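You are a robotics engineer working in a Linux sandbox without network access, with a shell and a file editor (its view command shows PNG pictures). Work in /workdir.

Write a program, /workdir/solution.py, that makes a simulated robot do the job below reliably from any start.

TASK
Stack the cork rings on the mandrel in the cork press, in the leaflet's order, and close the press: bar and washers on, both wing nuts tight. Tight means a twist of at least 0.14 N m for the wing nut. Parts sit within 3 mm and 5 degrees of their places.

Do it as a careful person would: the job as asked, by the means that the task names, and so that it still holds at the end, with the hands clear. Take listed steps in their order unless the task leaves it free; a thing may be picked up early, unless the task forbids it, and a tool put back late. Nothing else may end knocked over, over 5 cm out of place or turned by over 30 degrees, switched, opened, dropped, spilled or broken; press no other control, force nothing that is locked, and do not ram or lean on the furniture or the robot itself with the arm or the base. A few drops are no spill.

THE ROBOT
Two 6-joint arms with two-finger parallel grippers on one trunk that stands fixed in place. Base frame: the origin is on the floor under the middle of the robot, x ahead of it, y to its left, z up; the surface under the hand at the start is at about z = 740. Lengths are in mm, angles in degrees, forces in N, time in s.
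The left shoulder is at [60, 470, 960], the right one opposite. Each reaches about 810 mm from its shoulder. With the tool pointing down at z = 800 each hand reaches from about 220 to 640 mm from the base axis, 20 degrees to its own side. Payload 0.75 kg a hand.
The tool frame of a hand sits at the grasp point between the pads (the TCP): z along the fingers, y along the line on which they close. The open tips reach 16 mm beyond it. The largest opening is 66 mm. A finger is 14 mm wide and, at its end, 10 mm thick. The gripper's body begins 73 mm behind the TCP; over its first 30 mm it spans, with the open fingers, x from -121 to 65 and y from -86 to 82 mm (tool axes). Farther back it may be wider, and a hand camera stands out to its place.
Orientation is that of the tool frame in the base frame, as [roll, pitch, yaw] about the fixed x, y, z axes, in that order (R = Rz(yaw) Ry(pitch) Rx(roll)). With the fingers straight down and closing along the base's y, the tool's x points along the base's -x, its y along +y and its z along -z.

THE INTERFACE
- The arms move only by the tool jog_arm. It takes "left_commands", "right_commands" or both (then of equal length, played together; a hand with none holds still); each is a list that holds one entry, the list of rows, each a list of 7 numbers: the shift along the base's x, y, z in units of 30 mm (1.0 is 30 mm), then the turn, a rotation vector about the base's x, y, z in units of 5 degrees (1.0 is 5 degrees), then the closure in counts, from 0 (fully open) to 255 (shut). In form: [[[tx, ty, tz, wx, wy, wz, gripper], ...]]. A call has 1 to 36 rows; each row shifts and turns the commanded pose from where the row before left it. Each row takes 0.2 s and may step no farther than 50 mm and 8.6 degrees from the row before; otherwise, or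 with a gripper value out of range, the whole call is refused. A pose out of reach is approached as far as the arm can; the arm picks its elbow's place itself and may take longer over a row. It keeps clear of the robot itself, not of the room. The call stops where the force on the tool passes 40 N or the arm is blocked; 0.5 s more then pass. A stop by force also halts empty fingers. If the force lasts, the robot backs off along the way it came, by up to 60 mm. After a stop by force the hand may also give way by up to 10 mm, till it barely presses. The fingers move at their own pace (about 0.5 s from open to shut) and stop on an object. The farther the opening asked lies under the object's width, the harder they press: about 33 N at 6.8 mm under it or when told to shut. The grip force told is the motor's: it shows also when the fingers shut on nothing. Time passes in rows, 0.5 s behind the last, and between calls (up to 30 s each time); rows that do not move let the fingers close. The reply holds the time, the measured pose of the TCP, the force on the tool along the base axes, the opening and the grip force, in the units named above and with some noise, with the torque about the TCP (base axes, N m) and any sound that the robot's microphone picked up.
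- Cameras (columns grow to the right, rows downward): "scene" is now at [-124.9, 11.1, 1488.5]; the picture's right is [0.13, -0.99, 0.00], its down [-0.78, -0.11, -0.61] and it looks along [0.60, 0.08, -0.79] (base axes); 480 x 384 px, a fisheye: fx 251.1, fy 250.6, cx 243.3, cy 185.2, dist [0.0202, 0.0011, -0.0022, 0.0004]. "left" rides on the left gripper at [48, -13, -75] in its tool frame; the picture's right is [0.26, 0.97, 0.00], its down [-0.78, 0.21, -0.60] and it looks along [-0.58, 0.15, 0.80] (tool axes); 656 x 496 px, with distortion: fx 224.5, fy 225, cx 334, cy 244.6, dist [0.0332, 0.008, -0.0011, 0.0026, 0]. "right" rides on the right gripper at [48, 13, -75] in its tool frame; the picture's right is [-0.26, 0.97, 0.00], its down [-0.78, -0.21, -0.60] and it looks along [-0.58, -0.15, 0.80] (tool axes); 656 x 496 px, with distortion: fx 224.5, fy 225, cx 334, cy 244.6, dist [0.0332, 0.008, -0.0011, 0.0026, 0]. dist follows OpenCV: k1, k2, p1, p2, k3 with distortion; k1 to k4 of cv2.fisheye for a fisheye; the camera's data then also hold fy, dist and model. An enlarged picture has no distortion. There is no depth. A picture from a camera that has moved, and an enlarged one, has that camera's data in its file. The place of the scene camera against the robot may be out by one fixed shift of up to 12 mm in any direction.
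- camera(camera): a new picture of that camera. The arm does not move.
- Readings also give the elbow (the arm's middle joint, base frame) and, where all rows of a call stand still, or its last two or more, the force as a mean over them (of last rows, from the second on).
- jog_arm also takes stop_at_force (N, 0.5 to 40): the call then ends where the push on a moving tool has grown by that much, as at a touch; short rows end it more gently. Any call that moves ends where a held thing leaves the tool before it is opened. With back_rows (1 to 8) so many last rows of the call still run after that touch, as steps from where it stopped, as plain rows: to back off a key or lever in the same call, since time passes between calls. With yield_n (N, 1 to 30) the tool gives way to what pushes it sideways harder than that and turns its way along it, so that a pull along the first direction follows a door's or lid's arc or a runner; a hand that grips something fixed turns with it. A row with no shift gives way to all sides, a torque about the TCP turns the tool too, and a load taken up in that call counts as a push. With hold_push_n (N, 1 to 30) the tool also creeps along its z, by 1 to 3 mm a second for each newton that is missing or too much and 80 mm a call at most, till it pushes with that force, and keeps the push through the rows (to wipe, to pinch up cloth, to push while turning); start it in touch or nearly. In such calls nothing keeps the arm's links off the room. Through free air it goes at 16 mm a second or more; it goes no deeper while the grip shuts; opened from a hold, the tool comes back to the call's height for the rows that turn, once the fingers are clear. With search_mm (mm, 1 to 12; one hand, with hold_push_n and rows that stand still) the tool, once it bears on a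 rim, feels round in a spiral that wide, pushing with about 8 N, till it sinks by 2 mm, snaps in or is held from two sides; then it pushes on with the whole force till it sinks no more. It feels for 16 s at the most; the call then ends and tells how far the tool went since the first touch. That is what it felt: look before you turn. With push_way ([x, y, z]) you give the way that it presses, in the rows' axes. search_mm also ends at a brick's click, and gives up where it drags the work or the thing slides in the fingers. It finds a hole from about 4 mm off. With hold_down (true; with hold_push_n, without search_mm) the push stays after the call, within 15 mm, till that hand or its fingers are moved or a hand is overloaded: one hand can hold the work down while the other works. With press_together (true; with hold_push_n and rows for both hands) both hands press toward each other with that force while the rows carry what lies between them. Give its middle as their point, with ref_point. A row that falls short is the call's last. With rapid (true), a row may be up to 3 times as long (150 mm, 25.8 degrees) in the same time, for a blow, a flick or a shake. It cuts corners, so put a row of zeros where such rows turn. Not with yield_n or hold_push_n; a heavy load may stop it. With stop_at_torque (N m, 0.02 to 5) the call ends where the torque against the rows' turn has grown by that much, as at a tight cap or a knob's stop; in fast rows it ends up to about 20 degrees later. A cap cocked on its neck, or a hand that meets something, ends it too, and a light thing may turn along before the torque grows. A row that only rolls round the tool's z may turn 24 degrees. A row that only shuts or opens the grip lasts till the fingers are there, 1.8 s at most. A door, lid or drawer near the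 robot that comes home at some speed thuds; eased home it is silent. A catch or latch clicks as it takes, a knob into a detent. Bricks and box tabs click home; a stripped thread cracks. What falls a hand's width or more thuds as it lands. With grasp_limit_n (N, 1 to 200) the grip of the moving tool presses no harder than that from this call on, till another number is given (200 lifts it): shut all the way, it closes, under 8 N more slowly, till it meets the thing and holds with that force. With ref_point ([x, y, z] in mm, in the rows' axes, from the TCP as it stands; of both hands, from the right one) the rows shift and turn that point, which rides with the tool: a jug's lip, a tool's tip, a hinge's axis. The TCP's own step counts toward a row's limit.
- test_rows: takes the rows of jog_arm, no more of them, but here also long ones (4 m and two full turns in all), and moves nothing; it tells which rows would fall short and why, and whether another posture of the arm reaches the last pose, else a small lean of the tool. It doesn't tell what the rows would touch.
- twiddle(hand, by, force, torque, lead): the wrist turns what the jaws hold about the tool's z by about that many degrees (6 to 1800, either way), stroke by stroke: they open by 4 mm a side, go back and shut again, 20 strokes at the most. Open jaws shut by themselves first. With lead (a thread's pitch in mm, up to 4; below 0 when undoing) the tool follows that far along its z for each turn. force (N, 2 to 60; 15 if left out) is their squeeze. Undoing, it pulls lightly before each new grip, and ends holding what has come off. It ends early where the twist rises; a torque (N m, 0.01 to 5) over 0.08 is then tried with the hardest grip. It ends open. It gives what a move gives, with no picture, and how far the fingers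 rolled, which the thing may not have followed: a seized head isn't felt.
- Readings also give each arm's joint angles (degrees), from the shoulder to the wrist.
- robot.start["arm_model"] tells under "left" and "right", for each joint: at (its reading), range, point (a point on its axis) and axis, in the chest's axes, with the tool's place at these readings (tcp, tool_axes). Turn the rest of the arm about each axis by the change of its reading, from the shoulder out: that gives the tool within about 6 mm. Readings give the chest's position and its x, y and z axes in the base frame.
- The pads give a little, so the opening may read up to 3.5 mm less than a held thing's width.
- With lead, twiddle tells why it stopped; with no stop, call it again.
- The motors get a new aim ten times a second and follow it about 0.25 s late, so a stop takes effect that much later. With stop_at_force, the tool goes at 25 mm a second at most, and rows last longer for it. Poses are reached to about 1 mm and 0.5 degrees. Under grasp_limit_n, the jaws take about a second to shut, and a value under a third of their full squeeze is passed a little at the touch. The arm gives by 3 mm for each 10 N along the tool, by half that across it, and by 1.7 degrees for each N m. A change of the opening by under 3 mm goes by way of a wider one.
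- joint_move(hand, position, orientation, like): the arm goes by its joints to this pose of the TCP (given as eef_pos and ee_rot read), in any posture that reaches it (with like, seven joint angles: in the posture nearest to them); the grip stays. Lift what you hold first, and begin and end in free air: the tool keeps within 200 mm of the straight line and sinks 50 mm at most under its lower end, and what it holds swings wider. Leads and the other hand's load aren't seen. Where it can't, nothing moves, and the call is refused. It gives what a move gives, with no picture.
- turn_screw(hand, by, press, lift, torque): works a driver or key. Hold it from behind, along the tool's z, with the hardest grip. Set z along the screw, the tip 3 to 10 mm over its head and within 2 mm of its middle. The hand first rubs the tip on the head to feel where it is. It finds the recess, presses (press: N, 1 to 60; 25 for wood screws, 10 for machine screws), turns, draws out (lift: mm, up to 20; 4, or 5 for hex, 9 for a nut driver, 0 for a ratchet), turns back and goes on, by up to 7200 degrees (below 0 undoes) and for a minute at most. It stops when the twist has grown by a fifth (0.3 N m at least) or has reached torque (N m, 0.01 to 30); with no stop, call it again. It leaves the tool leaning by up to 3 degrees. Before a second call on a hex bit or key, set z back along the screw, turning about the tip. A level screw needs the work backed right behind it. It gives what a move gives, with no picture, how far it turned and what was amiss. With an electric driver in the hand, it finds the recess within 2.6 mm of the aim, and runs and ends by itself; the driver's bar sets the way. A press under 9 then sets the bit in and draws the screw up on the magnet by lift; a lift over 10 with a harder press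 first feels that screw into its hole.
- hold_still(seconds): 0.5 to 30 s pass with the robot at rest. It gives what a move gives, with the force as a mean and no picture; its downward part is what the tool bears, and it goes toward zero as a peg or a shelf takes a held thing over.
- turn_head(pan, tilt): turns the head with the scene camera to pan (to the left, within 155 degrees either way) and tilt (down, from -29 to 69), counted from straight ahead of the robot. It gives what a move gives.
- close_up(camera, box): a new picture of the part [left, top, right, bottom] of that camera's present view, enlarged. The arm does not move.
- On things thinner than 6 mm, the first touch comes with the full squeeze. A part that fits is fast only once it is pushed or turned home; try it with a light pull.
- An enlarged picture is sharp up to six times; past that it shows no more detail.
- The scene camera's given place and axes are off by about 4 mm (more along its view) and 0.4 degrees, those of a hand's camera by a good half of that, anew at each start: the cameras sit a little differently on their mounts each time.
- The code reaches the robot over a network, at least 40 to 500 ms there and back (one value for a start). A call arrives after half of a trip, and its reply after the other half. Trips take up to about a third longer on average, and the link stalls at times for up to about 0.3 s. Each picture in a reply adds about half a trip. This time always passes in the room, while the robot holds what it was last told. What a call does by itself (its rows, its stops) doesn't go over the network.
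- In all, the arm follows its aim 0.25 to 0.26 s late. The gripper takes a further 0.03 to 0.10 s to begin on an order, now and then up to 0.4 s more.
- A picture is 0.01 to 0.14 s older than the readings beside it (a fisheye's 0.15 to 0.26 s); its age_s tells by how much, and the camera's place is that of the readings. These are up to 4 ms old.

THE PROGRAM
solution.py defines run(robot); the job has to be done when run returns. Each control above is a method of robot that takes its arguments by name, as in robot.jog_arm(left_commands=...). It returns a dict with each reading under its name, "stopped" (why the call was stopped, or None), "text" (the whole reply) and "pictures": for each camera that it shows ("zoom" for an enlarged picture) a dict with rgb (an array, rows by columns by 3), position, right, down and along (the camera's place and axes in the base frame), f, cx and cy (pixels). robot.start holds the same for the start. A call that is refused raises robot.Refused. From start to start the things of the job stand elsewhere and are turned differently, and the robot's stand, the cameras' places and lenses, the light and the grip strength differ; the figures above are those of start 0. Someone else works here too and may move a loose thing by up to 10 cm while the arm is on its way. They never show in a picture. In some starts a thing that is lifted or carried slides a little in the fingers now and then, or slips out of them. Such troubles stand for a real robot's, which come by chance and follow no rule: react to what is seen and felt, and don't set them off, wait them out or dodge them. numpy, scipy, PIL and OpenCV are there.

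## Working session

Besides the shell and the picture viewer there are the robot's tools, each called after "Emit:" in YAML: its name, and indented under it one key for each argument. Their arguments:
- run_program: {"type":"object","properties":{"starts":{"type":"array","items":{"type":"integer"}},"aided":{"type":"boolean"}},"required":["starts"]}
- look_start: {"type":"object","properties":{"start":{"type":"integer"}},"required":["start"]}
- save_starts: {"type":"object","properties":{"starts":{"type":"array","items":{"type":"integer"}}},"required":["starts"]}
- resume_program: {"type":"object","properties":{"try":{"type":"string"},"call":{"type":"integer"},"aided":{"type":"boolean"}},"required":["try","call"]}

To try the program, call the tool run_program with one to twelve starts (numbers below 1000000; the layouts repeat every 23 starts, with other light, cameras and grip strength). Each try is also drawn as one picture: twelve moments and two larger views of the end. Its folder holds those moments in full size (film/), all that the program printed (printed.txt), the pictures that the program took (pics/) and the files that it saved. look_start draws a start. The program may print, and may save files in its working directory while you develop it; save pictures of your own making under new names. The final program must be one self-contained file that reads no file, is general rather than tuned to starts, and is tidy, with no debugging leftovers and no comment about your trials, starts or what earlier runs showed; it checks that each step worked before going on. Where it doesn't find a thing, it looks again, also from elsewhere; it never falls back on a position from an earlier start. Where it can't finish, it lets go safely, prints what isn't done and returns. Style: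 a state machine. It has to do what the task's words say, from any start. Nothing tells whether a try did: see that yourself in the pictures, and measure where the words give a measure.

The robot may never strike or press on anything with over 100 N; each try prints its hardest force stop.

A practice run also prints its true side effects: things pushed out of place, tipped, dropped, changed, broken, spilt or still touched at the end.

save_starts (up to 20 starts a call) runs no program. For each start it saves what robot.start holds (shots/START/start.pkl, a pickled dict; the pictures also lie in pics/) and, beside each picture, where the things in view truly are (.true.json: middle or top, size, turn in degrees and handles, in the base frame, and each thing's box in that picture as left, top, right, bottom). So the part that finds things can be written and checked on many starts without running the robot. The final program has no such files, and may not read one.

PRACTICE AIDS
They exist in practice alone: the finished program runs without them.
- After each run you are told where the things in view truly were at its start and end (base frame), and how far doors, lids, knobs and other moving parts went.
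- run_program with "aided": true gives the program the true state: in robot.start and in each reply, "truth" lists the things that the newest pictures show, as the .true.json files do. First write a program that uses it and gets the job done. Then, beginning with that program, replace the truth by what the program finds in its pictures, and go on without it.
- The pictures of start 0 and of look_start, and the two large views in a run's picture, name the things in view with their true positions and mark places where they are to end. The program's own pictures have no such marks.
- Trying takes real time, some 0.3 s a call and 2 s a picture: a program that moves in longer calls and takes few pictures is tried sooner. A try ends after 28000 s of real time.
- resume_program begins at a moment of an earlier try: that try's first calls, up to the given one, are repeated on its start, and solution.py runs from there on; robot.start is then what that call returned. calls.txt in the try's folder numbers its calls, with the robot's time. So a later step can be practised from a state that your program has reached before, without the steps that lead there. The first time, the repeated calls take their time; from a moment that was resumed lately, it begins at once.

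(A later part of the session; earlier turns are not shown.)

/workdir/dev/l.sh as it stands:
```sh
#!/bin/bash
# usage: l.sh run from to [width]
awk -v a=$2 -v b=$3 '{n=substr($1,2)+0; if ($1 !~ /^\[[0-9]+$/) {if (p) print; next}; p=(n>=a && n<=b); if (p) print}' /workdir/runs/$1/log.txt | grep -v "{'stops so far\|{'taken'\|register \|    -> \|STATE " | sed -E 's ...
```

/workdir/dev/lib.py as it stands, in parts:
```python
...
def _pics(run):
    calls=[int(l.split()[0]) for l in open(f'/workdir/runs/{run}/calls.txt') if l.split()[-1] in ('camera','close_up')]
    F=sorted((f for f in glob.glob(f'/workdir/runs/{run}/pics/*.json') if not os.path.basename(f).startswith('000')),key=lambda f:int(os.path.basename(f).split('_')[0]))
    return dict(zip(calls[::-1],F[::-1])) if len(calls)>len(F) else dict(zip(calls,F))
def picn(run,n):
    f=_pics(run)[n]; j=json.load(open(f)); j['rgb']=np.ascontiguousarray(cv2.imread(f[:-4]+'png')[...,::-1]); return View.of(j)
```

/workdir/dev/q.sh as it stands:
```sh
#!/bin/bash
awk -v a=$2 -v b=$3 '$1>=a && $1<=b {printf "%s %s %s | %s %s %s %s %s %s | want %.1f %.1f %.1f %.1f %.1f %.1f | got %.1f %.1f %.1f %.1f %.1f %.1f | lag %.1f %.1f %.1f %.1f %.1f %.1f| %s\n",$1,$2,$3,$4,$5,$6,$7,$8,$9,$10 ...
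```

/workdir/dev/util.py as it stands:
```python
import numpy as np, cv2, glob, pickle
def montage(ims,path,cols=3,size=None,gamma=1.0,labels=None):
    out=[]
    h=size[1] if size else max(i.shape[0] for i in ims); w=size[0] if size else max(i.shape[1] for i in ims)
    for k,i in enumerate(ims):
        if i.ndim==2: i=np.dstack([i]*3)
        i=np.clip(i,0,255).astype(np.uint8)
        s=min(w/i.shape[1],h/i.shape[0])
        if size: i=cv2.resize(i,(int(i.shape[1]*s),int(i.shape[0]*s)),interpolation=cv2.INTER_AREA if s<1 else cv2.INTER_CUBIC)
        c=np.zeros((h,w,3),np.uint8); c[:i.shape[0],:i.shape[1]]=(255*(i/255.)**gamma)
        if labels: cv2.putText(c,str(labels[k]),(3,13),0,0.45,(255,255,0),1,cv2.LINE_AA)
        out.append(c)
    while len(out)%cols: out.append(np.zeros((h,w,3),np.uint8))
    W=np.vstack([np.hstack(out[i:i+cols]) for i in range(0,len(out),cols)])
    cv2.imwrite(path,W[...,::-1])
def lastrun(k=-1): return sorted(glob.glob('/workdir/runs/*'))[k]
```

```bash
cd /workdir/dev; cat > t4.py <<'E'
from lib import *
ims=[];L=[]
for run,n in (('033_start67',62),('033_start67',63),('033_start65',62),('033_start63',62),('033_start58',62),('033_start51',62)):
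    P=_pics(run); k=[m for m in sorted(P) if m>=58 and m<=64]
    for m in k:
        v=picn(run,m)
        if v.distortion is not None and f'{run} {m}' not in L:
            ims.append((255*(v.rgb[100:400,230:530]/255.)**.6).astype(np.uint8)); L.append(f'{run} {m}')
montage(ims,'/workdir/pics/a.jpg',3,(560,560),labels=L)
E
python3 t4.py; cd ..; dev/q.sh 033_start67 55 75; sed -n 50,76p runs/033_start67/calls.txt | tr '\n' ';'; ls runs/033_start67/film; cat runs/033_start67/pics/*.json | head -c 600
```

```text
55 -1 0 | -9.1 36.4 93.9 53.4 61.4 -116.2 | want 1.0 1.4 0.2 1.5 -1.2 -1.3 | got 1.0 1.3 0.5 1.3 -1.4 -1.2 | lag 0.5 0.1 1.0 1.1 -2.4 -1.6| 2.86
56 -1 0 | -8.1 37.7 94.4 54.7 60.0 -117.4 | want 0.0 -0.1 0.0 0.3 -0.3 -0.2 | got 0.0 0.0 0.0 0.5 -0.2 -0.6 | lag 0.5 -1.9 1.0 0.9 -2.4 -1.2| -0.57
59 -1 0 | -8.0 37.4 94.6 55.1 59.5 -118.0 | want -0.0 -5.3 -0.7 -2.7 3.7 5.4 | got -0.1 -4.6 -1.1 -2.5 3.9 5.2 | lag 0.3 -2.4 0.5 0.7 -2.1 -0.7| -4.9
60 -1 0 | -8.1 32.8 93.5 52.6 63.4 -112.8 | want 65.0 -28.5 0.9 -92.1 -0.0 186.7 | got 65.1 -29.8 2.4 -91.2 -2.9 185.3 | lag 0.3 -1.1 -0.2 -0.3 0.5 0.7| -2.2
61 -1 0 | 57.0 3.0 95.9 -38.6 60.5 72.5 | want -2.5 26.7 -7.3 -11.1 -12.6 16.9 | got -2.6 26.2 -6.3 -11.8 -13.4 17.5 | lag 0.2 1.2 -2.0 0.4 1.4 0.1| -0.07
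62 -1 0 | 54.4 29.2 89.6 -50.4 47.1 90.0 | want -0.5 6.8 -2.5 -1.9 -3.0 3.3 | got -0.3 6.9 -2.6 -2.1 -2.5 3.5 | lag 0.1 1.1 -1.9 0.6 0.8 -0.1| -0.31
65 -1 0 | 54.1 36.1 87.0 -52.5 44.6 93.5 | want -0.2 1.3 0.1 -1.0 -1.6 1.3 | got -0.3 1.2 0.3 -1.0 -1.7 1.4 | lag 0.2 1.2 -1.4 0.6 1.0 -0.2| 2.78
66 -1 1 | 53.8 37.3 87.3 -53.5 42.9 94.9 | want 0.1 0.4 0.0 -0.1 -0.1 0.2 | got 0.2 0.2 0.4 -0.6 -0.5 0.9 | lag 0.3 1.4 -1.8 1.1 1.3 -0.9| 2.98
67 -1 1 | 54.0 37.5 87.7 -54.1 42.4 95.8 | want -0.1 0.0 0.0 -0.1 0.0 0.0 | got 0.0 0.1 0.0 0.0 0.2 -0.1 | lag 0.1 1.3 -1.8 0.5 1.1 -0.4| 0.89
68 -1 1 | 54.0 37.6 87.7 -54.1 42.6 95.7 | want -0.1 0.6 0.0 -0.1 -0.2 0.3 | got 0.0 0.4 0.0 -0.7 -0.4 1.0 | lag 0.1 1.5 -1.8 1.2 1.2 -0.9| 3.61
69 -1 1 | 54.0 38.0 87.7 -54.8 42.2 96.7 | want 0.0 0.4 0.0 0.2 0.4 -0.2 | got 0.1 0.5 0.0 -0.2 0.5 0.0 | lag 0.3 1.4 -1.8 1.2 1.1 -0.7| 3.13
70 -1 1 | 54.1 38.5 87.7 -55.0 42.7 96.7 | want -0.2 0.6 0.0 -0.3 -1.0 0.6 | got -0.2 0.6 0.0 -1.1 -1.1 1.2 | lag 0.2 1.5 -1.8 1.4 1.1 -0.9| 3.92
71 -1 1 | 53.9 39.1 87.7 -56.1 41.6 97.9 | want 0.1 1.7 0.4 -1.8 -0.9 2.7 | got 0.1 1.7 0.3 -2.1 -0.9 3.0 | lag 0.4 1.5 -1.3 0.9 0.9 -0.6| 5.03
74 -1 0 | 54.0 40.8 88.1 -59.0 40.7 101.9 | want 5.0 -9.9 7.1 3.5 4.8 -0.6 | got 5.1 -9.3 6.8 4.0 4.8 -1.3 | lag 0.3 -1.3 -1.1 1.1 1.2 -0.8| -2.17
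50 143.5 s jog_arm;51 143.9 s camera;52 146.0 s close_up;53 148.9 s jog_arm;54 149.3 s close_up;55 151.6 s jog_arm;56 153.3 s jog_arm;57 155.2 s jog_arm;58 161.7 s jog_arm;59 164.6 s jog_arm;60 174.5 s jog_arm;61 177.8 s jog_arm;62 179.9 s jog_arm;63 180.3 s camera;64 181.4 s close_up;65 183.5 s jog_arm;66 185.4 s jog_arm;67 187.1 s jog_arm;68 189.2 s jog_arm;69 191.1 s jog_arm;70 193.2 s jog_arm;71 195.1 s jog_arm;72 196.2 s jog_arm;73 198.2 s jog_arm;74 200.7 s jog_arm;75 201.1 s close_up;76 203.6 s jog_arm;00_0s.png
01_49s.png
02_84s.png
03_105s.png
04_136s.png
05_162s.png
06_207s.png
07_265s.png
08_409s.png
09_517s.png
10_662s.png
11_739s.png
{"position": [214.0, 115.2, 1158.4], "right": [-0.2549, 0.9669, 0.0095], "down": [0.7788, 0.1995, 0.5947], "along": [0.5732, 0.159, -0.8039], "f": 224.5, "cx": 334.0, "cy": 244.6, "fy": 225.0, "dist": [0.0332, 0.008, -0.0011, 0.0026, 0], "model": "radial", "age_s": 0.053}{"position": [220.1, -95.1, 1144.8], "right": [0.2549, 0.9669, -0.0093], "down": [0.7799, -0.1998, 0.5931], "along": [0.5716, -0.1585, -0.8051], "f": 224.5, "cx": 334.0, "cy": 244.6, "fy": 225.0, "dist": [0.0332, 0.008, -0.0011, 0.0026, 0], "model": "radial", "age_s": 0.037}{"position": [-116.8, -26.5, 1505.4], "right": [-0.28Traceback (most recent call last):
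  File "/workdir/dev/t4.py", line 4, in <module>
    P=_pics(run); k=[m for m in sorted(P) if m>=58 and m<=64]
      ^^^^^
NameError: name '_pics' is not defined. Did you mean: 'picn'?
```

```bash
cd /workdir/dev; sed -i 's/^from lib import \*/from lib import *\nfrom lib import _pics/' t4.py; python3 t4.py && echo ok
```

```text
ok
```

View /workdir/pics/a.jpg

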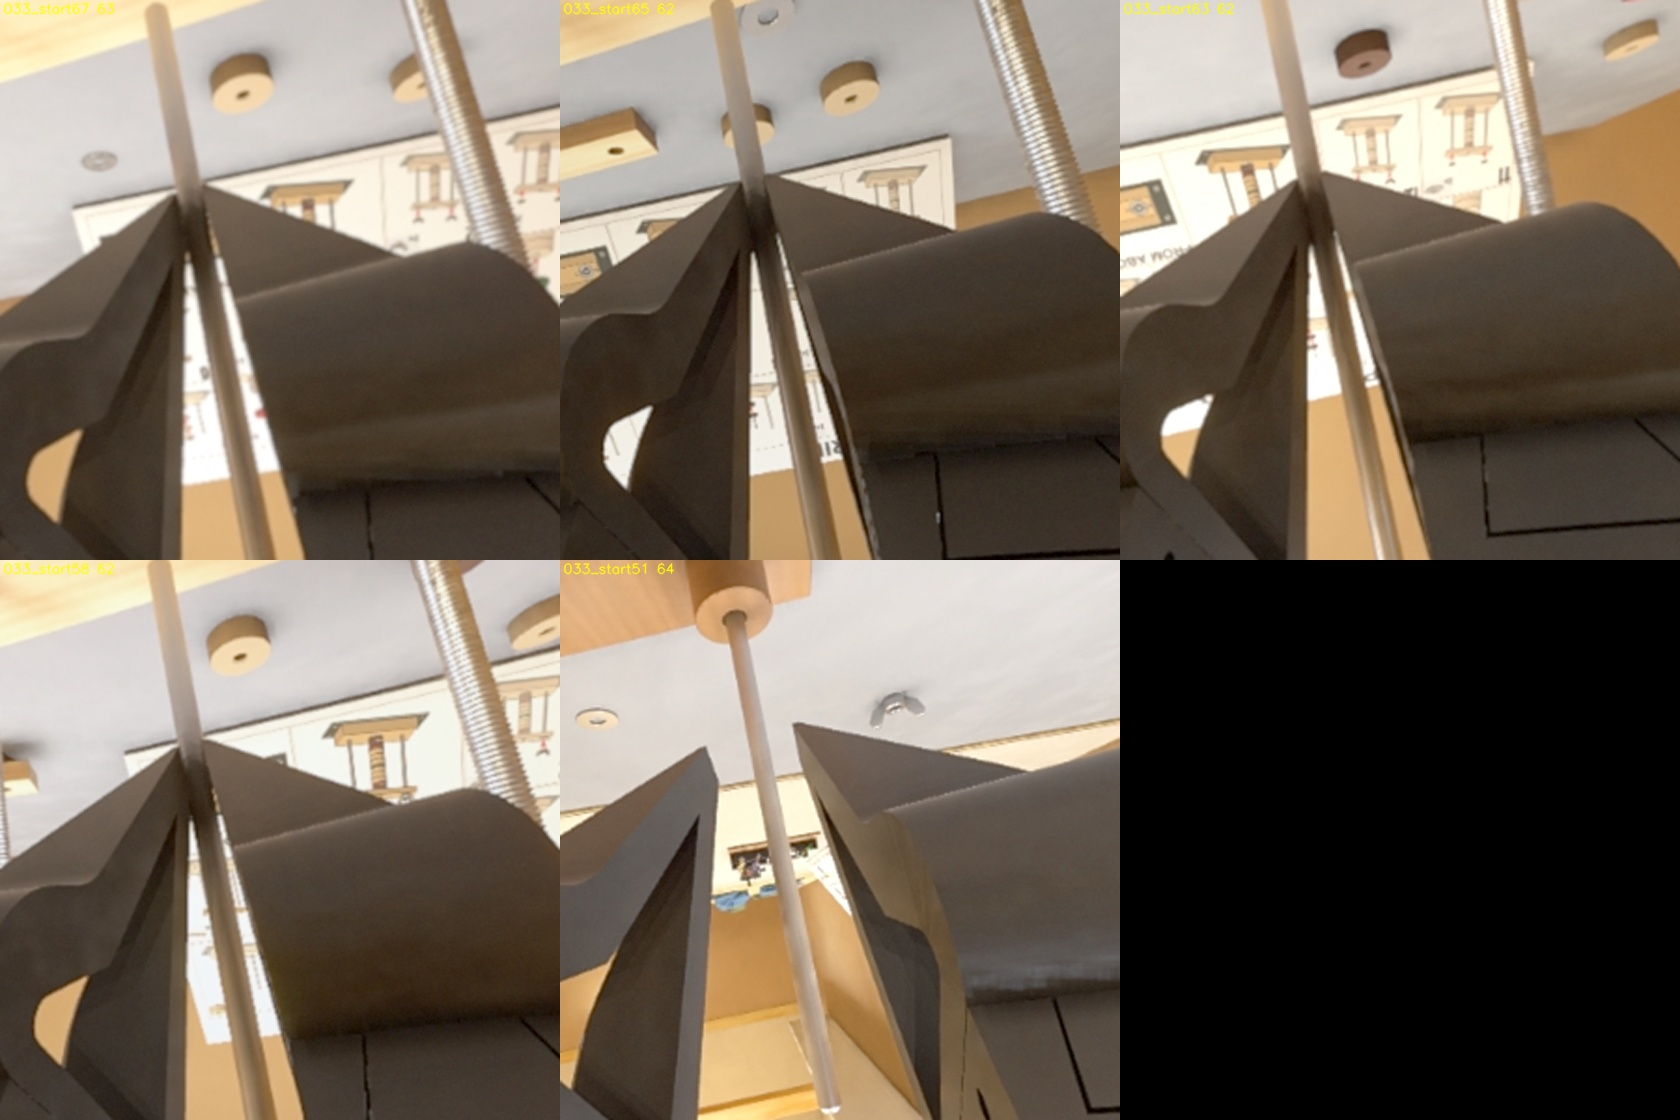

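```bash
cd /workdir; dev/l.sh 033_start58 440 506 200; dev/q.sh 033_start58 470 500; echo; dev/l.sh 033_start65 355 415 160 | grep -v sink;  dev/q.sh 033_start65 368 376; dev/q.sh 033_start65 405 411
```

```text
441 sight burl 0.87 [-0.2 -0.19 0.49 -0.1 -0.15 -0.] [331.83 378.77 746.48] 0.11
443 sight burl 0.86 [-0.6 -0. -0.27 -0.03 0.03 0.] [331.23 378.77 746.2] 0.11
444 at part [0.18 -0.97 -0.09 -0.22 0.13 -0.03] -0.08
446 gripped 30.5
451 inspect 0.86 [-0.42 0.16 -0.35 -0.06 -0.03 0.05] 30.5
451 mouth 0.86 56 [0.08 0.59 -0.]
452 near [0.38 0.76 7.04] 2.93
453 sink 3.0 -> [-1.62 -1.18 0.15] miss [-1.63 -1.18] 0.55 0
454 sink -4.0 -> [-1.97 0.66 -7.58] miss [-1.75 0.44] 0.34 0
455 inspect 0.86 [0.01 0.01 -0.02 0.03 0.01 -0.01] 30.5
456 down 9.78 [-0.5 0.22 8.99] 2.8
460 fitted burl 0.92 [-0.57 0.72 -0.03] 896.71 0.17 -9.88
460 PLACED burl 13 0.92 [-0.57 0.72 -0.03 -0.21 -0.18 0.]
460 move bar 2.11 [2.11] 0.77
460 MOVE right bar [616.3 -187.86 761.67] 0.98 34 0 30 44 0 to [475.6 24.76 910.35]
467 sight bar 0.91 [-1.76 -0.06 1.68 0.58 2.19 -0.45] [614.54 -187.92 763.35] 1.29
469 sight bar 0.85 [0.17 0.33 -0.61 -0.03 -0.38 0.05] [614.71 -187.59 762.74] 0.91
475 at part [0.05 -1.16 -0.5 -0.1 0.12 0.72] 1.75
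477 gripped 29.4
481 TROUBLE the hand couldn't get there
484 TROUBLE the hand couldn't get there
487 TROUBLE the hand couldn't get there
490 TROUBLE the hand couldn't get there
493 TROUBLE the hand couldn't get there
495 inspect 0.75 [-0.58 -0.24 0.16 -0.13 -0.39 -0.63] 29.4
499 TROUBLE the hand couldn't get there
505 TROUBLE the hand couldn't get there
470 -1 0 | 17.9 53.0 65.5 38.4 45.6 -76.6 | want -0.0 0.9 -0.0 0.9 -0.8 -0.9 | got -0.1 1.1 -0.7 1.2 -0.6 -1.2 | lag 0.5 0.4 0.6 -0.5 -2.7 0.3| 0.44
471 -1 0 | 17.8 54.1 64.8 39.6 45.0 -77.8 | want -0.0 0.1 0.0 -0.4 0.6 0.3 | got -0.2 0.0 0.0 -0.4 0.4 0.3 | lag 0.6 0.5 0.6 -0.7 -2.2 0.6| 1.9
472 -1 0 | 17.6 54.1 64.8 39.2 45.4 -77.5 | want 0.2 0.1 0.0 -0.2 0.2 0.2 | got 0.1 0.1 0.1 -0.5 0.3 0.5 | lag 0.7 0.5 0.5 -0.4 -2.2 0.2| 1.27
473 -1 0 | 17.7 54.2 64.9 38.7 45.7 -77.0 | want 0.2 -0.1 0.0 0.1 -0.3 -0.1 | got 0.3 0.0 0.0 0.0 0.0 0.3 | lag 0.6 -1.4 0.5 -0.0 -2.8 -0.4| -1.96
474 -1 0 | 18.0 54.2 64.9 38.7 45.7 -76.7 | want -0.1 -0.1 0.0 0.1 -0.3 -0.2 | got -0.1 -0.1 -0.2 0.0 -0.4 -0.1 | lag 0.4 -1.4 0.7 0.1 -2.7 -0.5| -2.09
475 -1 0 | 17.9 54.1 64.7 38.7 45.3 -76.8 | want -0.0 0.1 0.0 -0.0 0.3 -0.1 | got -0.2 0.1 0.2 0.4 0.3 -1.2 | lag 0.6 0.5 0.5 -0.6 -2.4 0.6| 1.75
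478 -1 0 | 17.7 54.2 64.8 38.9 45.7 -77.4 | want 0.0 -2.7 0.1 -1.4 2.0 2.1 | got 0.0 -1.7 0.4 -1.5 2.1 2.5 | lag 0.5 -2.5 0.7 -0.3 -2.6 -0.1| -4.44
479 -1 0 | 17.7 52.5 65.2 37.4 47.8 -74.9 | want 17.6 6.2 -39.7 -8.8 26.4 19.2 | got 17.5 9.2 -46.6 -8.3 28.7 20.8 | lag 0.7 -3.6 7.2 -0.9 -4.9 -1.8| -1.13
480 -1 0 | 35.2 61.7 18.6 29.1 76.5 -54.1 | want 4.5 -1.5 -3.0 -2.8 4.3 3.1 | got 1.5 0.0 -2.7 -1.0 1.5 0.7 | lag 3.7 -7.0 5.3 -2.6 -2.1 0.7| -2.59
481 -1 0 | 36.7 61.7 15.9 28.1 78.0 -53.4 | want 3.0 -1.5 -0.3 -1.8 2.8 2.4 | got 2.0 -0.8 3.4 -1.9 0.9 1.8 | lag 3.6 -4.7 1.6 -2.5 -0.2 1.4| -1.19
482 -1 0 | 38.7 60.9 19.3 26.2 78.9 -51.6 | want 0.0 1.7 -8.1 -0.3 5.7 2.8 | got -0.9 -0.4 -1.6 -0.3 2.6 1.5 | lag 3.4 -1.9 -4.8 -2.5 2.9 2.6| -1.13
483 -1 0 | 37.8 60.5 17.7 25.9 81.5 -50.1 | want 1.9 -0.3 -2.1 0.4 -0.7 -0.9 | got 0.8 -2.4 -2.8 0.8 -0.3 -0.8 | lag 3.7 -2.1 -3.2 -2.7 1.8 2.1| -3.22
484 -1 0 | 38.6 58.1 14.9 26.7 81.2 -50.9 | want 1.1 2.1 0.7 -0.4 -0.4 -0.1 | got 0.1 1.6 2.1 -0.6 -1.1 0.0 | lag 3.6 0.3 -4.6 -2.6 2.7 2.4| 1.18
485 -1 0 | 38.7 59.7 17.0 26.1 80.1 -50.9 | want 0.0 0.6 -5.8 -0.3 4.7 2.3 | got -0.9 1.0 -3.7 -0.2 3.5 1.4 | lag 3.4 -4.7 2.5 -2.5 -0.4 1.4| -2.67
486 -1 0 | 37.8 60.7 13.3 25.9 83.6 -49.5 | want 1.9 -0.5 2.3 0.4 -2.8 -1.5 | got 0.9 -3.1 7.4 0.6 -4.7 -2.2 | lag 3.6 -3.3 -1.7 -2.5 1.2 1.9| -0.78
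487 -1 0 | 38.7 57.6 20.7 26.5 78.9 -51.7 | want 1.0 2.6 -5.1 -0.2 1.9 0.8 | got 0.0 1.2 -4.1 -0.3 1.3 0.7 | lag 3.6 -0.0 -3.5 -2.6 2.1 2.2| 0.8
488 -1 0 | 38.7 58.8 16.6 26.2 80.2 -51.0 | want 0.0 0.5 -5.4 -0.2 4.5 2.2 | got -1.0 1.3 -4.8 -0.2 4.1 1.9 | lag 3.5 -4.4 3.0 -2.5 -0.8 1.1| -0.66
489 -1 0 | 37.7 60.1 11.8 26.0 84.3 -49.1 | want 2.0 0.1 3.8 0.3 -3.5 -1.9 | got 1.0 0.1 2.8 0.2 -2.6 -1.3 | lag 3.6 -4.0 4.8 -2.2 -2.0 0.3| 0.28
490 -1 0 | 38.7 60.2 14.6 26.2 81.7 -50.4 | want 1.0 0.0 1.0 0.1 -0.9 -0.6 | got -0.1 0.0 1.1 0.2 -0.8 -1.2 | lag 3.7 -4.0 4.7 -2.2 -2.2 0.9| -0.14
491 -1 0 | 38.6 60.2 15.7 26.4 80.9 -51.6 | want 0.0 -0.0 -4.5 -0.2 4.1 2.0 | got -0.9 0.3 -2.5 -0.1 2.5 1.7 | lag 3.4 -4.3 1.9 -2.5 -0.3 1.5| -2.47
492 -1 0 | 37.7 60.5 13.2 26.3 83.4 -49.9 | want 2.0 -0.3 2.4 0.0 -2.6 -1.1 | got 0.9 -2.2 5.6 0.5 -3.3 -1.1 | lag 3.7 -4.0 -0.5 -2.7 0.1 1.3| -2.18
493 -1 0 | 38.6 58.3 18.8 26.8 80.1 -51.0 | want 1.1 1.9 -3.2 -0.5 0.7 0.0 | got 0.1 3.0 -6.6 -1.0 1.6 0.6 | lag 3.6 -3.2 2.1 -2.4 -0.6 1.0| 0.2
494 -1 0 | 38.7 61.3 12.2 25.8 81.7 -50.4 | want 0.0 -1.7 -1.0 -0.1 2.5 1.2 | got -0.9 -3.6 4.8 0.0 -0.2 -0.1 | lag 3.4 -1.4 -3.6 -2.5 2.1 2.2| -1.94
496 -1 0 | 37.8 57.7 17.0 25.8 81.5 -50.5 | want 12.8 -38.0 66.1 0.1 -29.2 -1.1 | got 10.5 -38.9 65.4 2.4 -28.1 -4.1 | lag 4.9 -2.4 -2.1 -4.6 0.7 5.0| -0.62
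497 -1 0 | 48.3 18.8 82.4 28.2 53.4 -54.6 | want 2.2 15.4 10.5 15.8 -21.0 -19.9 | got 0.3 15.7 9.3 16.5 -19.5 -21.6 | lag 4.6 -0.8 -0.8 -5.3 -0.8 6.7| 2.71
498 -1 0 | 48.6 34.5 91.7 44.7 33.9 -76.2 | want 1.9 3.3 3.7 3.9 -6.5 -4.0 | got -0.1 3.6 3.5 5.3 -6.1 -6.5 | lag 4.7 -1.1 -0.7 -6.8 -1.2 8.4| 2.47
499 -1 0 | 48.5 38.1 95.2 50.0 27.8 -82.7 | want 2.0 -0.3 0.2 -1.4 -0.4 2.5 | got 0.0 0.0 0.3 0.3 -0.6 -1.1 | lag 4.7 -3.3 -0.8 -7.8 -1.0 9.7| -2.01
500 -1 0 | 48.5 38.1 95.5 50.3 27.2 -83.8 | want -0.0 -3.2 -0.1 -4.3 2.2 4.9 | got -2.0 -2.8 -0.8 -3.8 2.6 3.1 | lag 4.5 -3.6 -0.9 -6.6 -1.1 7.9| -5.18

358 sight green 0.86 [0.22 -0.17 0.17 2.22 -2.94 1.19] [531.73 292.38 755.86] 18.13
358 move green 2.7 [2.7] 0.84
358 MOVE left green [531.73 292.38 755.36] 18.13 43 0 31.7 45.7 0 to [475.79 -80.05 843.02]
363 sight green 0.85 [-0.22 0.33 0.48 0.13 0.18 -0.01] [531.51 292.71 755.85] 17.91
365 sight green 0.79 [0.15 -0.32 0.01 -0.07 -0.07 0.] [531.66 292.39 755.85] 18.01
366 at part [-0.48 -1.07 0.41 0.29 -0.05 0.28] -0.73
368 gripped 29.5
373 TROUBLE the hand couldn't get there
378 inspect 0.82 [-4.87 0.21 1.15 1.47 -2.38 -1.37] 29.5
378 mouth 0.81 56 [0.4 -1. -0.02]
379 near [-0.67 1.13 2.91] 2.31
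384 inspect 0.81 [0.12 -0.03 -0.18 0. 0.08 0.01] 29.5
385 down 68.7 [0.19 1.45 66.15] 0.31
386 home [0.3 1.93 65.26] -0.7
387 home [-0.38 0.54 66.3] -2.09
391 fitted green 0.88 [0.03 0.13 0.7] 843.83 0.39 -19.92
391 PLACED green 8 0.88 [0.03 0.13 0.7 -0.21 -0.21 -0.]
391 move plain 2.44 [2.44] 0.79
391 MOVE left plain [315.24 202.07 746.23] 0.3 43 0 31.7 45.7 0 to [475.79 -80.05 852.55]
397 sight plain 0.84 [0.08 0.31 0.19 0.4 -0.36 -0.] [315.32 202.38 746.42] 0.28
399 sight plain 0.86 [-0.12 0.05 -0.27 0.06 0.11 0.] [315.2 202.43 746.15] 0.33
403 at part [0.23 -0.44 0.66 -0.2 -0.05 -0.12] -3.38
405 gripped 30.7
409 TROUBLE the hand couldn't get there
414 inspect 0.76 [0.49 0.12 0.75 0.48 -0.19 -0.44] 30.6
414 mouth 0.86 56 [0.94 -0.56 0.02]
415 near [-0.46 0.03 9.29] 2.74
369 1 0 | -31.6 53.3 66.4 29.1 76.4 -147.2 | want 0.0 -2.7 0.1 -0.4 2.3 1.3 | got 0.1 -1.8 -0.4 -0.5 2.8 1.9 | lag 0.3 -2.0 0.4 -0.7 -0.2 -0.4| -3.66
371 1 0 | -31.5 51.5 66.0 28.6 79.2 -145.3 | want -18.7 -12.6 -25.4 -37.2 -19.0 154.1 | got -17.5 -7.5 -36.6 -39.3 -12.1 153.9 | lag -1.1 -7.1 11.1 1.4 -7.4 -0.2| -3.2
372 1 0 | -49.0 44.0 29.4 -10.7 67.1 8.6 | want -1.3 0.1 22.6 -0.1 -23.3 3.7 | got -1.4 -0.7 24.1 -0.6 -23.5 4.8 | lag -0.9 -3.2 4.9 1.9 -5.0 -1.4| 1.32
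373 1 0 | -50.4 43.3 53.5 -11.3 43.6 13.4 | want 0.1 0.8 -1.5 0.5 0.1 -1.2 | got 0.0 0.1 -1.9 0.9 0.1 -1.2 | lag -0.6 -2.5 4.6 1.7 -4.7 -1.6| -1.55
374 1 0 | -50.4 43.4 51.6 -10.4 43.7 12.2 | want 0.0 -0.4 -4.1 0.8 4.4 -1.0 | got 0.1 -0.1 -4.2 0.5 4.0 -1.1 | lag -0.7 -4.7 4.7 2.0 -4.2 -1.5| -3.95
375 1 0 | -50.3 43.3 47.4 -9.9 47.7 11.1 | want 0.0 0.8 4.6 -0.9 -4.0 1.2 | got 0.1 -0.1 5.0 -1.0 -3.6 1.5 | lag -0.6 -1.9 5.1 1.9 -4.8 -1.6| 2.78
376 1 0 | -50.2 43.2 52.4 -10.9 44.1 12.6 | want -0.1 0.9 -0.4 0.1 -0.4 -0.3 | got 0.0 1.1 -0.6 0.1 -0.2 -0.4 | lag -0.9 -2.0 4.6 2.1 -5.0 -1.8| -1.04
406 1 0 | -62.9 43.7 95.4 32.8 75.8 -149.7 | want 0.0 -3.5 0.6 -0.4 2.4 1.6 | got 0.1 -3.5 0.7 -0.5 2.4 1.9 | lag -0.2 -0.4 -0.5 -0.7 0.6 -0.5| -1.64
407 1 0 | -62.8 40.2 96.1 32.3 78.2 -147.8 | want 12.7 -1.0 -56.2 -41.1 -17.1 156.9 | got 13.3 3.9 -68.3 -43.1 -9.3 156.4 | lag -0.7 -5.3 10.8 1.2 -7.5 -0.0| -2.05
408 1 0 | -49.5 44.1 27.8 -10.8 68.9 8.6 | want -0.7 0.1 23.6 -0.1 -24.0 3.9 | got -0.8 -0.3 26.4 -0.9 -25.0 5.4 | lag -0.9 -3.0 3.6 2.1 -4.2 -1.5| 0.77
409 1 0 | -50.3 43.8 54.2 -11.7 43.9 14.0 | want 0.1 0.4 -2.8 0.8 1.0 -1.5 | got 0.1 0.1 -4.6 1.3 1.6 -1.7 | lag -0.6 -2.7 4.5 1.8 -4.5 -1.6| -1.94
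410 1 0 | -50.2 43.9 49.6 -10.4 45.5 12.3 | want 0.0 -0.1 -4.5 0.7 4.6 -1.0 | got 0.2 0.1 -6.2 0.4 5.3 -1.1 | lag -0.8 -4.3 6.2 2.1 -5.2 -1.6| -3.15
411 1 0 | -50.0 44.0 43.4 -10.0 50.8 11.2 | want -0.2 0.2 8.0 -0.9 -5.9 1.3 | got -0.2 -0.2 9.1 -0.8 -5.9 1.5 | lag -0.9 -2.3 5.3 1.8 -5.2 -1.5| 2.27
```

```bash
cd /workdir; dev/l.sh 033_start63 525 900 210 | grep -v "sink\|found " | sed "s/{'stopped': 'stopped in row \([0-9]*\) (\(.\)[a-z]* hand): the held thing left the tool; the commanded pose is now the measured one'/LEFT row \1 \2/; s/'stopped in row.*//"
```

```text
531 sight washer 0.67 [0.79 0.29 -0.26 -0.13 -0.27 -0.] [354.36 31.15 740.81] 0.3
533 sight washer 0.59 [-0.45 -0.61 0.61 -0.91 -0.61 -0.] [353.91 30.54 741.42] 1.36
538 at part [-1.51 -1.74 -0.02 -0.4 -0.24 -0.09] 4.27
541 gripped 0.0
542 TROUBLE the washer wasn't gripped
543 move washer 0.63 [0.63] 0.27
543 MOVE left washer [354.36 31.15 740.81] 0.0 0 0 23.8 37.8 0 to [470.86 177.28 918.35]
548 sight washer 0.74 [0.17 -0.59 -0.26 0.09 -0.53 -0.] [354.53 30.56 740.56] 0.54
550 sight washer 0.74 [-0.51 -0.06 -0.35 -0.08 0.44 -0.] [354.02 30.5 740.2] 0.09
553 at part [0.75 -1.67 0.86 -0.23 -0.14 0.1] 10.53
556 gripped 22.3
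559 ! jog_arm LEFT row 11 l, 'heard': 'thud', 
559 TROUBLE the hand couldn't get there
578 swept [458.86 161.41 744.] [('washer', 547.0, 149.0, 741.0, 1, 0.71)]
578 move washer 3.28 [3.55 3.28] 0.55
578 MOVE right washer [353.96 -289.2 741.05] 0.43 20 0 23.8 37.8 0 to [350. 30. 741.]
585 sight washer 0.7 [-1.61 0.35 0.29 0.15 0.06 0.] [352.35 -288.85 741.34] 0.29
587 sight washer 0.64 [0.22 0.2 0.29 -0.99 -0.16 -0.] [352.57 -288.66 741.63] 1.2
590 at part [2.02 1.83 0.49 0.39 -0.57 0.15] 12.38
592 ! jog_arm LEFT row 4 r, 
593 gripped 22.4
595 inspect 0.68 [0.93 -0.15 -1.21 -0.47 0.75 0.18] 22.4
600 laid [0.63 2.55 -0.1 0.6 -0.41 -0.17] 4.27
604 sight washer 0.61 [1.51 2.57 -0.69 0.9 -0.25 0.] [351.51 32.57 740.31] 0.93
604 move washer 1.23 [1.23] 0.85
604 MOVE left washer [351.51 32.57 740.81] 0.0 20 0 23.8 37.8 0 to [470.86 177.28 918.35]
611 sight washer 0.64 [0.57 -0.69 -0.12 -0.13 -0.11 0.] [352.08 31.88 740.68] 0.17
613 sight washer 0.62 [-0.29 1.1 -0.19 -0.38 -0.77 0.] [351.78 32.98 740.49] 1.02
617 at part [0.51 0.39 -0.78 -0.36 -0.3 0.01] 10.74
619 ! jog_arm LEFT row 4 l, 
620 gripped 22.1
626 inspect 0.79 [0.89 0.11 -0.16 0.11 0.67 -0.04] 22.1
626 mouth 0.62 39 [-0. 0.19 0.01]
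627 near [-0.4 0.18 8.67] 2.73
631 down 0 [-0.66 -0.12 -2.02] 0.42
635 fitted washer 0.0 [-2.39 0.97 -2.12] 915.66 0.14 -10.09
639 fitted washer 0.0 [0.31 -0.27 -6.36] 912.87 6.35 -9.79
644 fitted washer 0.0 [0.95 -0.5 -7.02] 912.06 5.78 -9.79
644 TROUBLE the washer isn't in its place
662 swept [470.86 177.28 744.] []
669 swept [525.86 69.28 744.] []
674 swept [560.63 -199.31 744.] []
680 swept [356.07 130.88 744.] []
687 swept [395.38 419.77 744.] []
692 swept [485. 60. 744.] []
697 swept [485. 105. 744.] []
702 swept [395. 15. 744.] []
707 swept [440. -75. 744.] [('washer', 577.0, -232.0, 743.0, 9, 0.57)]
707 move washer 3.85 [3.85 4.78] 1.19
707 MOVE left washer [547.45 149.31 741.07] 1.12 40 0 23.8 37.8 0 to [470.86 61.28 918.35]
714 sight washer 0.7 [-0.1 0.03 0.93 -0.37 1.09 -0.01] [547.35 149.34 742.] 0.36
716 sight washer 0.68 [-0.58 0.52 -0.32 0.14 -0.02 0.] [546.77 149.85 741.68] 0.22
718 at part [1.25 -0.5 -1.27 -0.45 -0.06 0.18] 3.44
721 gripped 21.8
725 ! jog_arm LEFT row 10 l, 'heard': 'thud', 
725 TROUBLE the hand couldn't get there
739 move washer 4.78 [4.89 4.78] 1.19
739 MOVE right washer [577.12 -231.73 742.92] 9.48 10 0 23.8 37.8 0 to [350. 30. 741.]
744 sight washer 0.04 [-11.37 6.99 -4.56 -0.79 -1.97 -0.35] [565.76 -224.74 738.36] 9.58
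744 TROUBLE the washer isn't where it was seen
762 swept [577.12 -231.73 744.] []
767 swept [525.86 69.28 744.] []
774 swept [395.96 420.73 744.] []
779 swept [675.87 180.51 744.] []
786 swept [530. -165. 744.] []
791 swept [440. -165. 744.] [('washer', 539.0, -191.0, 755.0, 36, 0.57)]
791 move washer 3.61 [3.61 4.83] 1.49
791 MOVE right washer [539.28 -190.89 754.87] 35.79 40 0 23.8 37.8 0 to [470.86 61.28 918.35]
796 sight washer 0.65 [-8.64 1.09 5.8 13.2 34.93 0.5] [530.65 -189.8 760.67] 1.75
796 TROUBLE the washer lies otherwise than it seemed
797 move washer 4.06 [4.06 4.84] 1.49
797 MOVE right washer [530.65 -189.8 757.67] 0.0 40 0 23.8 37.8 0 to [470.86 61.28 918.35]
802 sight washer 0.38 [-3.45 -4.78 -1.99 3.86 0.87 0.] [527.19 -194.58 755.68] 3.96
802 TROUBLE the washer isn't where it was seen
820 swept [530.65 -189.8 744.] []
825 swept [525.86 69.28 744.] []
832 swept [675.97 179.87 744.] []
837 swept [663.98 282.95 744.] []
844 swept [485. -120. 744.] []
848 swept [485. -255. 744.] []
852 swept [395. -120. 744.] []
856 swept [395. -255. 744.] []
860 swept [395. -30. 744.] [('washer', 501.0, 106.0, 770.0, 0, 0.6)]
860 move washer 12.78 [inf inf 12.78 inf] 1.49
860 MOVE left washer [525.27 108.59 741.6] 2.56 DRAG [34.64 20. 0.]
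869 sight washer 0.08 [-5.72 -5.65 11.14 0.26 2.62 0.01] [519.55 102.94 752.73] 0.16
869 TROUBLE the washer isn't where it was seen
883 move washer 13.53 [inf inf 13.53 inf] 1.19
883 MOVE left washer [524.32 108.45 742.27] 6.0 DRAG [34.64 20. 0.]
890 sight washer 0.1 [-4.34 -8.05 6.91 -0.65 2.18 -0.11] [519.99 100.4 749.18] 4.11
890 TROUBLE the washer isn't where it was seen
```

```bash
cd /workdir/dev; python3 - <<'E'
import glob,cv2,os
from util import *
R='/workdir/runs/033_start63/ov/'
F=[f for n in (533,595,626,635,639,644,744,796,802,869,890) for f in glob.glob(R+f'{n:04d}_*')]+glob.glob(R+'0860_*')
montage([cv2.imread(f)[...,::-1] for f in F],'/workdir/pics/a.jpg',4,(440,336),labels=[os.path.basename(f)[:-4] for f in F])
E
cd ..; dev/l.sh 033_start63 626 632; ls runs/033_start63/ov | grep search | tr '\n' ' '
```

```text
626 inspect 0.79 [0.89 0.11 -0.16 0.11 0.67 -0.04] 22.1
626 mouth 0.62 39 [-0. 0.19 0.01]
627 near [-0.4 0.18 8.67] 2.73
628 sink 3.0 -> [-0.49 -0.17 0.51] miss [-0.51 -0.15] 0.89 0
629 sink -4.0 -> [1.34 -0.48 -0.61] miss [1.36 -0.5] 4.76 2.27
630 sink -4.61 -> [-0.68 -0.4 -6.78] miss [-0.49 -0.57] 2.36 0
631 down 0 [-0.66 -0.12 -2.02] 0.42
0573_search.jpg 0656_search.jpg 0739_search.jpg 0757_search.jpg 0815_search.jpg 0883_search.jpg 0904_search.jpg 0994_search.jpg 
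```

View /workdir/pics/a.jpg

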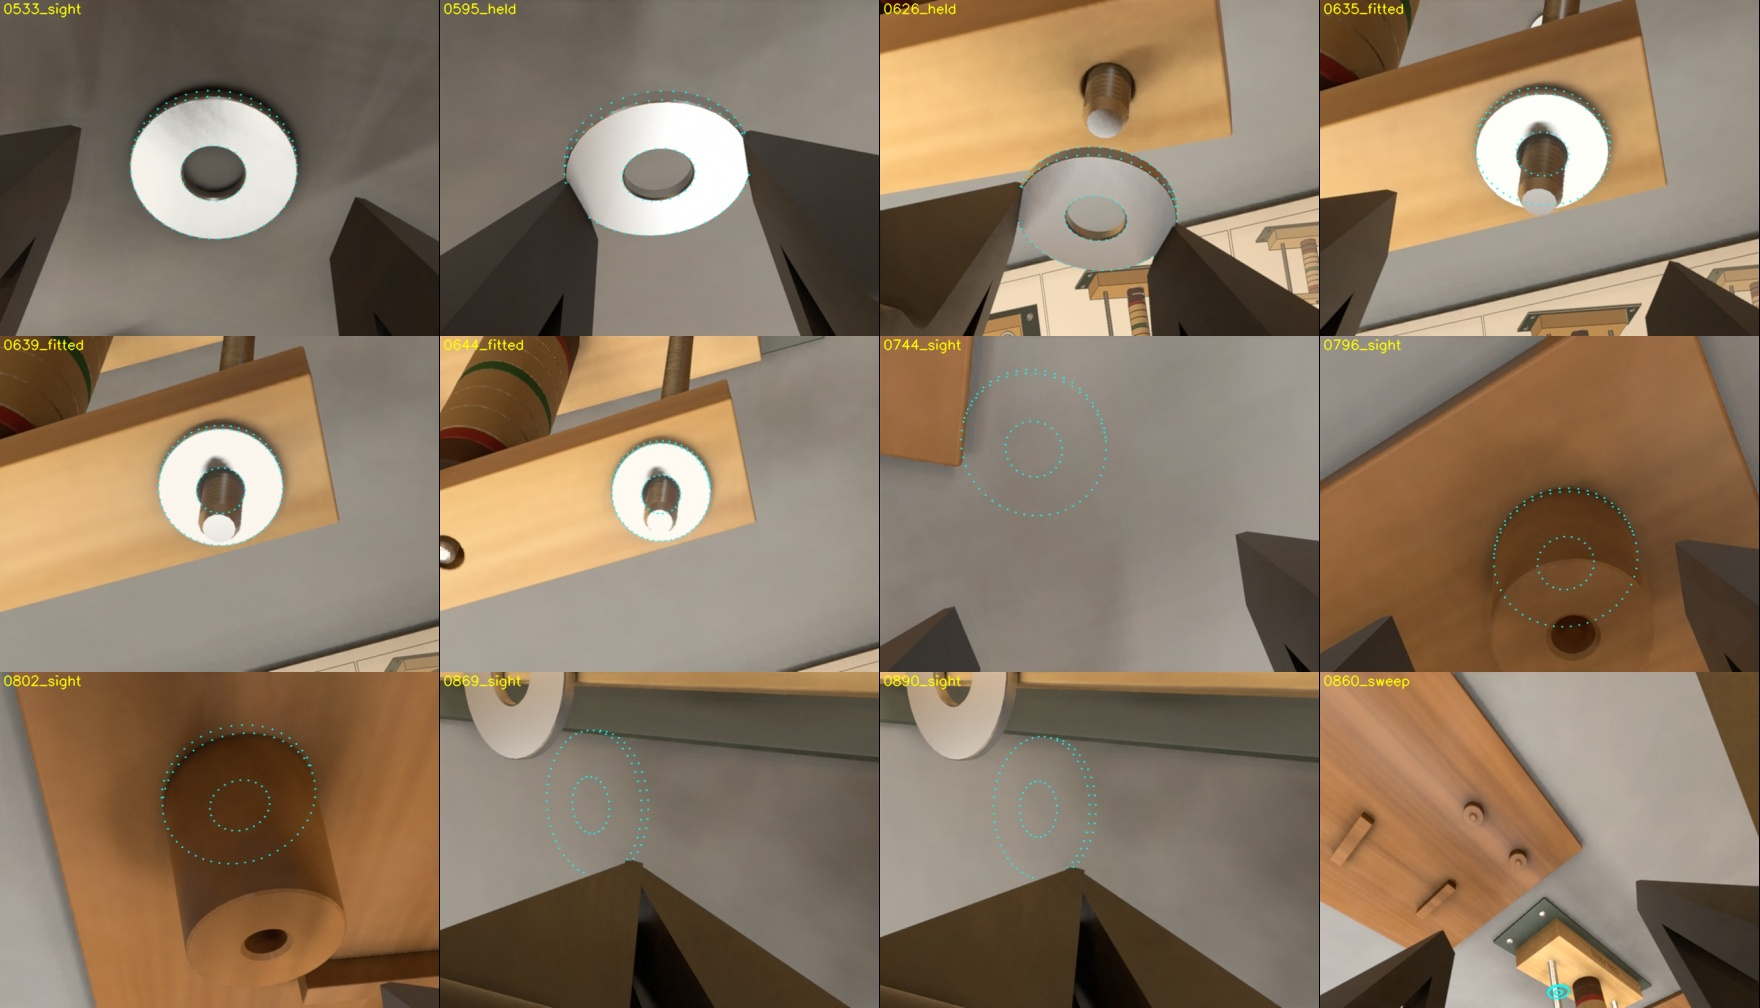

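```bash
cd /workdir; dev/l.sh 033_start51 660 1090 190 | grep -v "sink\|swept.*\[\]\|no way\|move nut inf" | sed "s/{'stopped': 'stopped in row \([0-9]*\) (\(.\)[a-z]* hand): the held thing left the tool; the commanded pose is now the measured one'/LEFT row \1 \2/; s/'stopped in row.*//"; cd dev; python3 - <<'E'
import glob,cv2,os
from util import *
R='/workdir/runs/033_start51/ov/'
F=[f for f in sorted(glob.glob(R+'*')) if 760<int(os.path.basename(f)[:4]) and ('sight' in f or 'hook' in f or 'held' in f)]
montage([cv2.imread(f)[...,::-1] for f in F],'/workdir/pics/a.jpg',4,(440,336),labels=[os.path.basename(f)[:-4] for f in F])
E
```

```text
662 down 0 [-0.35 0.12 -2.95] 1.97
666 fitted washer 0.89 [-0.11 0.13 -1.87] 916.88 0.2 89.95
666 PLACED washer 15 0.89 [-0.11 0.13 -1.87 0.13 -0.28 0.]
666 move washer 1.71 [1.71] 0.97
666 MOVE right washer [510.26 -295.83 745.16] 18.75 20 0 23.8 37.8 0 to [471.91 -23.02 918.35]
672 sight washer 0.71 [-1.42 -0.38 1.14 -0.52 5.21 -0.08] [508.84 -296.21 746.3] 23.99
672 TROUBLE the washer lies otherwise than it seemed
673 move washer 1.97 [1.97] 1.24
673 MOVE right washer [508.84 -296.21 745.8] 23.99 30 0 23.8 37.8 0 to [471.91 -23.02 918.35]
677 sight washer 0.76 [0.51 -0.41 1.31 -0.39 0.47 0.15] [509.35 -296.62 747.11] 24.51
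679 sight washer 0.77 [-0.89 0.05 -0.92 0.03 0.05 -0.02] [508.46 -296.57 746.19] 24.55
681 at part [0.81 -0.71 -0.69 -0.06 0.16 -0.17] 4.57
683 ! jog_arm LEFT row 4 r, 
684 gripped 22.3
690 inspect 0.84 [-0.62 0.05 -0.03 -0.77 1.41 0.44] 22.3
690 mouth 0.58 39 [-0.16 -0.11 0.01]
691 near [0.92 0.92 5.08] 0.36
697 inspect 0.81 [-0.16 -0.02 -0.13 0.49 14.68 -0.29] 22.3
697 TROUBLE the washer didn't go on
702 inspect 0.64 [-0.14 -0.08 0.33 0.04 5.28 -0.03] 22.2
702 mouth 0.58 39 [0.19 1.95 0.01]
703 near [-0.08 -0.72 7.21] 2.49
709 inspect 0.56 [0.09 -0.02 -0.29 -0.08 1.23 0.1] 21.8
709 TROUBLE the washer didn't go on
713 inspect 0.59 [-0. 0.03 -0.02 0.01 -0.04 -0.01] 21.8
713 mouth 0.65 39 [0.33 0.46 -0.]
714 near [-0.99 -0.11 6.81] 1.09
721 down 0 [0.8 0.79 1.02] -1.7
725 fitted washer 0.87 [0.33 0.34 -0.62] 917.73 0.08 39.98
725 PLACED washer 16 0.87 [0.33 0.34 -0.62 0.05 -0.07 0.]
725 move nut 0.6 [0.6] 0.33
725 MOVE right nut [604.53 -545.24 744.79] 4.22 10 0 14.8 28.8 0 to [471.87 -139.02 923.85]
732 sight nut 0.62 [-0.01 -0.1 -1.81 2.51 2.68 0.76] [604.51 -545.34 742.98] 1.34
734 sight nut 0.68 [-0.9 0.73 1.67 -0.71 1.56 -0.08] [603.61 -544.61 744.65] 0.43
737 at part [0.65 0. 0.68 -0.1 -0.01 0.05] 0.4
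739 gripped 13.0
746 inspect 0.7 [-0.44 0.01 -0.04 -0.02 -0.38 0.11] 13.0
746 mouth 0.45 33 [-2.3 -0.48 0.]
747 near [-0.45 -0.33 6.02] 2.46
754 pull 0.48 -12.22 [-0.22 -3.35 0.5 0.2 -0.33 -0.07]
758 fitted nut 0.5 [-0.06 -0.01 -1.8] 929.23 0.72 7.37
758 PLACED nut 17 0.5 [-0.06 -0.01 -1.8 1.02 -0.14 157.39]
758 move nut 7.0 [8.32 9.17 7.] 0.85
758 MOVE right nut [422.26 -157.25 744.32] 1.71 DRAG [-43.3 25. 0.]
765 sight nut 0.53 [-0.15 0.25 0.5 0.38 -2.28 0.56] [422.12 -157. 744.82] 0.76
767 sight nut 0.55 [-0.99 0.33 0.52 0.58 0.72 0.17] [421.13 -156.67 745.34] 0.31
775 hooked [-0.74 -2.51 -4.28] 2.78 [8.3 8.4 16.] [0. 0. 0.]
777 dragged [-45.65 16.21 -4.86] -2.25
780 sight nut 0.28 [5.64 -7.82 16.88 52.38 120.82 78.05] [381.12 -148.28 761.38] 113.57
780 TROUBLE the nut has gone astray
793 found [('nut', 410.0, -154.0, 748.0, 106, 0.59)] missing []
803 found [('nut', 410.0, -154.0, 748.0, 106, 0.58)] missing []
813 found [('nut', 410.0, -154.0, 748.0, 106, 0.6)] missing []
823 found [('nut', 410.0, -154.0, 748.0, 106, 0.58)] missing []
833 found [('nut', 410.0, -154.0, 748.0, 106, 0.58)] missing []
843 found [('nut', 410.0, -154.0, 748.0, 106, 0.58)] missing []
853 found [('nut', 410.0, -153.0, 748.0, 102, 0.58)] missing []
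863 found [('nut', 410.0, -154.0, 749.0, 106, 0.6)] missing []
873 found [('nut', 410.0, -154.0, 748.0, 106, 0.57)] missing []
883 found [('nut', 410.0, -155.0, 748.0, 106, 0.58)] missing []
883 move nut 5.54 [inf 5.54] 0.85
883 MOVE right nut [409.69 -154.64 748.37] 105.87 50 0 37.4 45.4 0 to [350. -60. 744.5]
889 sight nut 0.28 [0.8 -0.76 -0.45 -2.07 2.02 -2.08] [410.49 -155.4 747.92] 104.88
889 TROUBLE the nut isn't where it was seen
903 found [('nut', 410.0, -154.0, 748.0, 105, 0.59)] missing ['nut']
908 swept [409.69 -154.64 744.] [('nut', 412.0, -154.0, 748.0, 108, 0.66)]
936 swept [305. -255. 744.] [('nut', 413.0, -153.0, 749.0, 110, 0.67)]
940 swept [305. -165. 744.] [('nut', 413.0, -155.0, 749.0, 116, 0.59)]
945 swept [485. -120. 744.] [('nut', 411.0, -154.0, 749.0, 116, 0.62)]
956 swept [305. -390. 744.] [('nut', 409.0, -352.0, 761.0, 22, 0.57)]
956 move nut 1.03 [1.03] 0.85
956 MOVE right nut [409.16 -351.83 760.94] 21.76 20 0 14.8 28.8 0 to [471.91 -23.02 923.85]
961 sight nut 0.18 [12.6 7.27 4.24 1.11 -0.55 -0.24] [421.76 -344.56 765.18] 21.11
961 TROUBLE the nut isn't where it was seen
974 found [('nut', 410.0, -154.0, 748.0, 106, 0.58)] missing ['nut']
984 swept [526.87 -131.04 744.] [('nut', 411.0, -155.0, 748.0, 102, 0.61)]
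996 swept [398.62 -150.07 744.] [('nut', 411.0, -154.0, 749.0, 112, 0.86)]
996 move nut 5.57 [inf 5.57] 1.06
996 MOVE right nut [410.67 -153.77 748.59] 111.57 50 0 37.4 51.4 0 to [350. -60. 744.5]
1001 sight nut 0.31 [1.29 -0.26 -0.5 1.86 3.15 0.29] [411.96 -154.03 748.09] 108.0
1001 TROUBLE the nut isn't where it was seen
1015 found [('nut', 410.0, -154.0, 748.0, 106, 0.6)] missing ['nut']
1020 swept [410.67 -153.77 744.] [('nut', 411.0, -154.0, 751.0, 109, 0.65)]
1058 swept [305. -255. 744.] [('nut', 412.0, -152.0, 748.0, 105, 0.59)]
1062 swept [305. -165. 744.] [('nut', 413.0, -154.0, 749.0, 113, 0.6)]
1067 swept [485. -120. 744.] [('nut', 484.0, -166.0, 750.0, 19, 0.63)]
1080 found [('nut', 410.0, -154.0, 748.0, 104, 0.61)] missing []
1090 found [('nut', 410.0, -154.0, 748.0, 105, 0.61)] missing []
1090 END 17 False real 4353.15 cpu 1393.69 mem 345316
```

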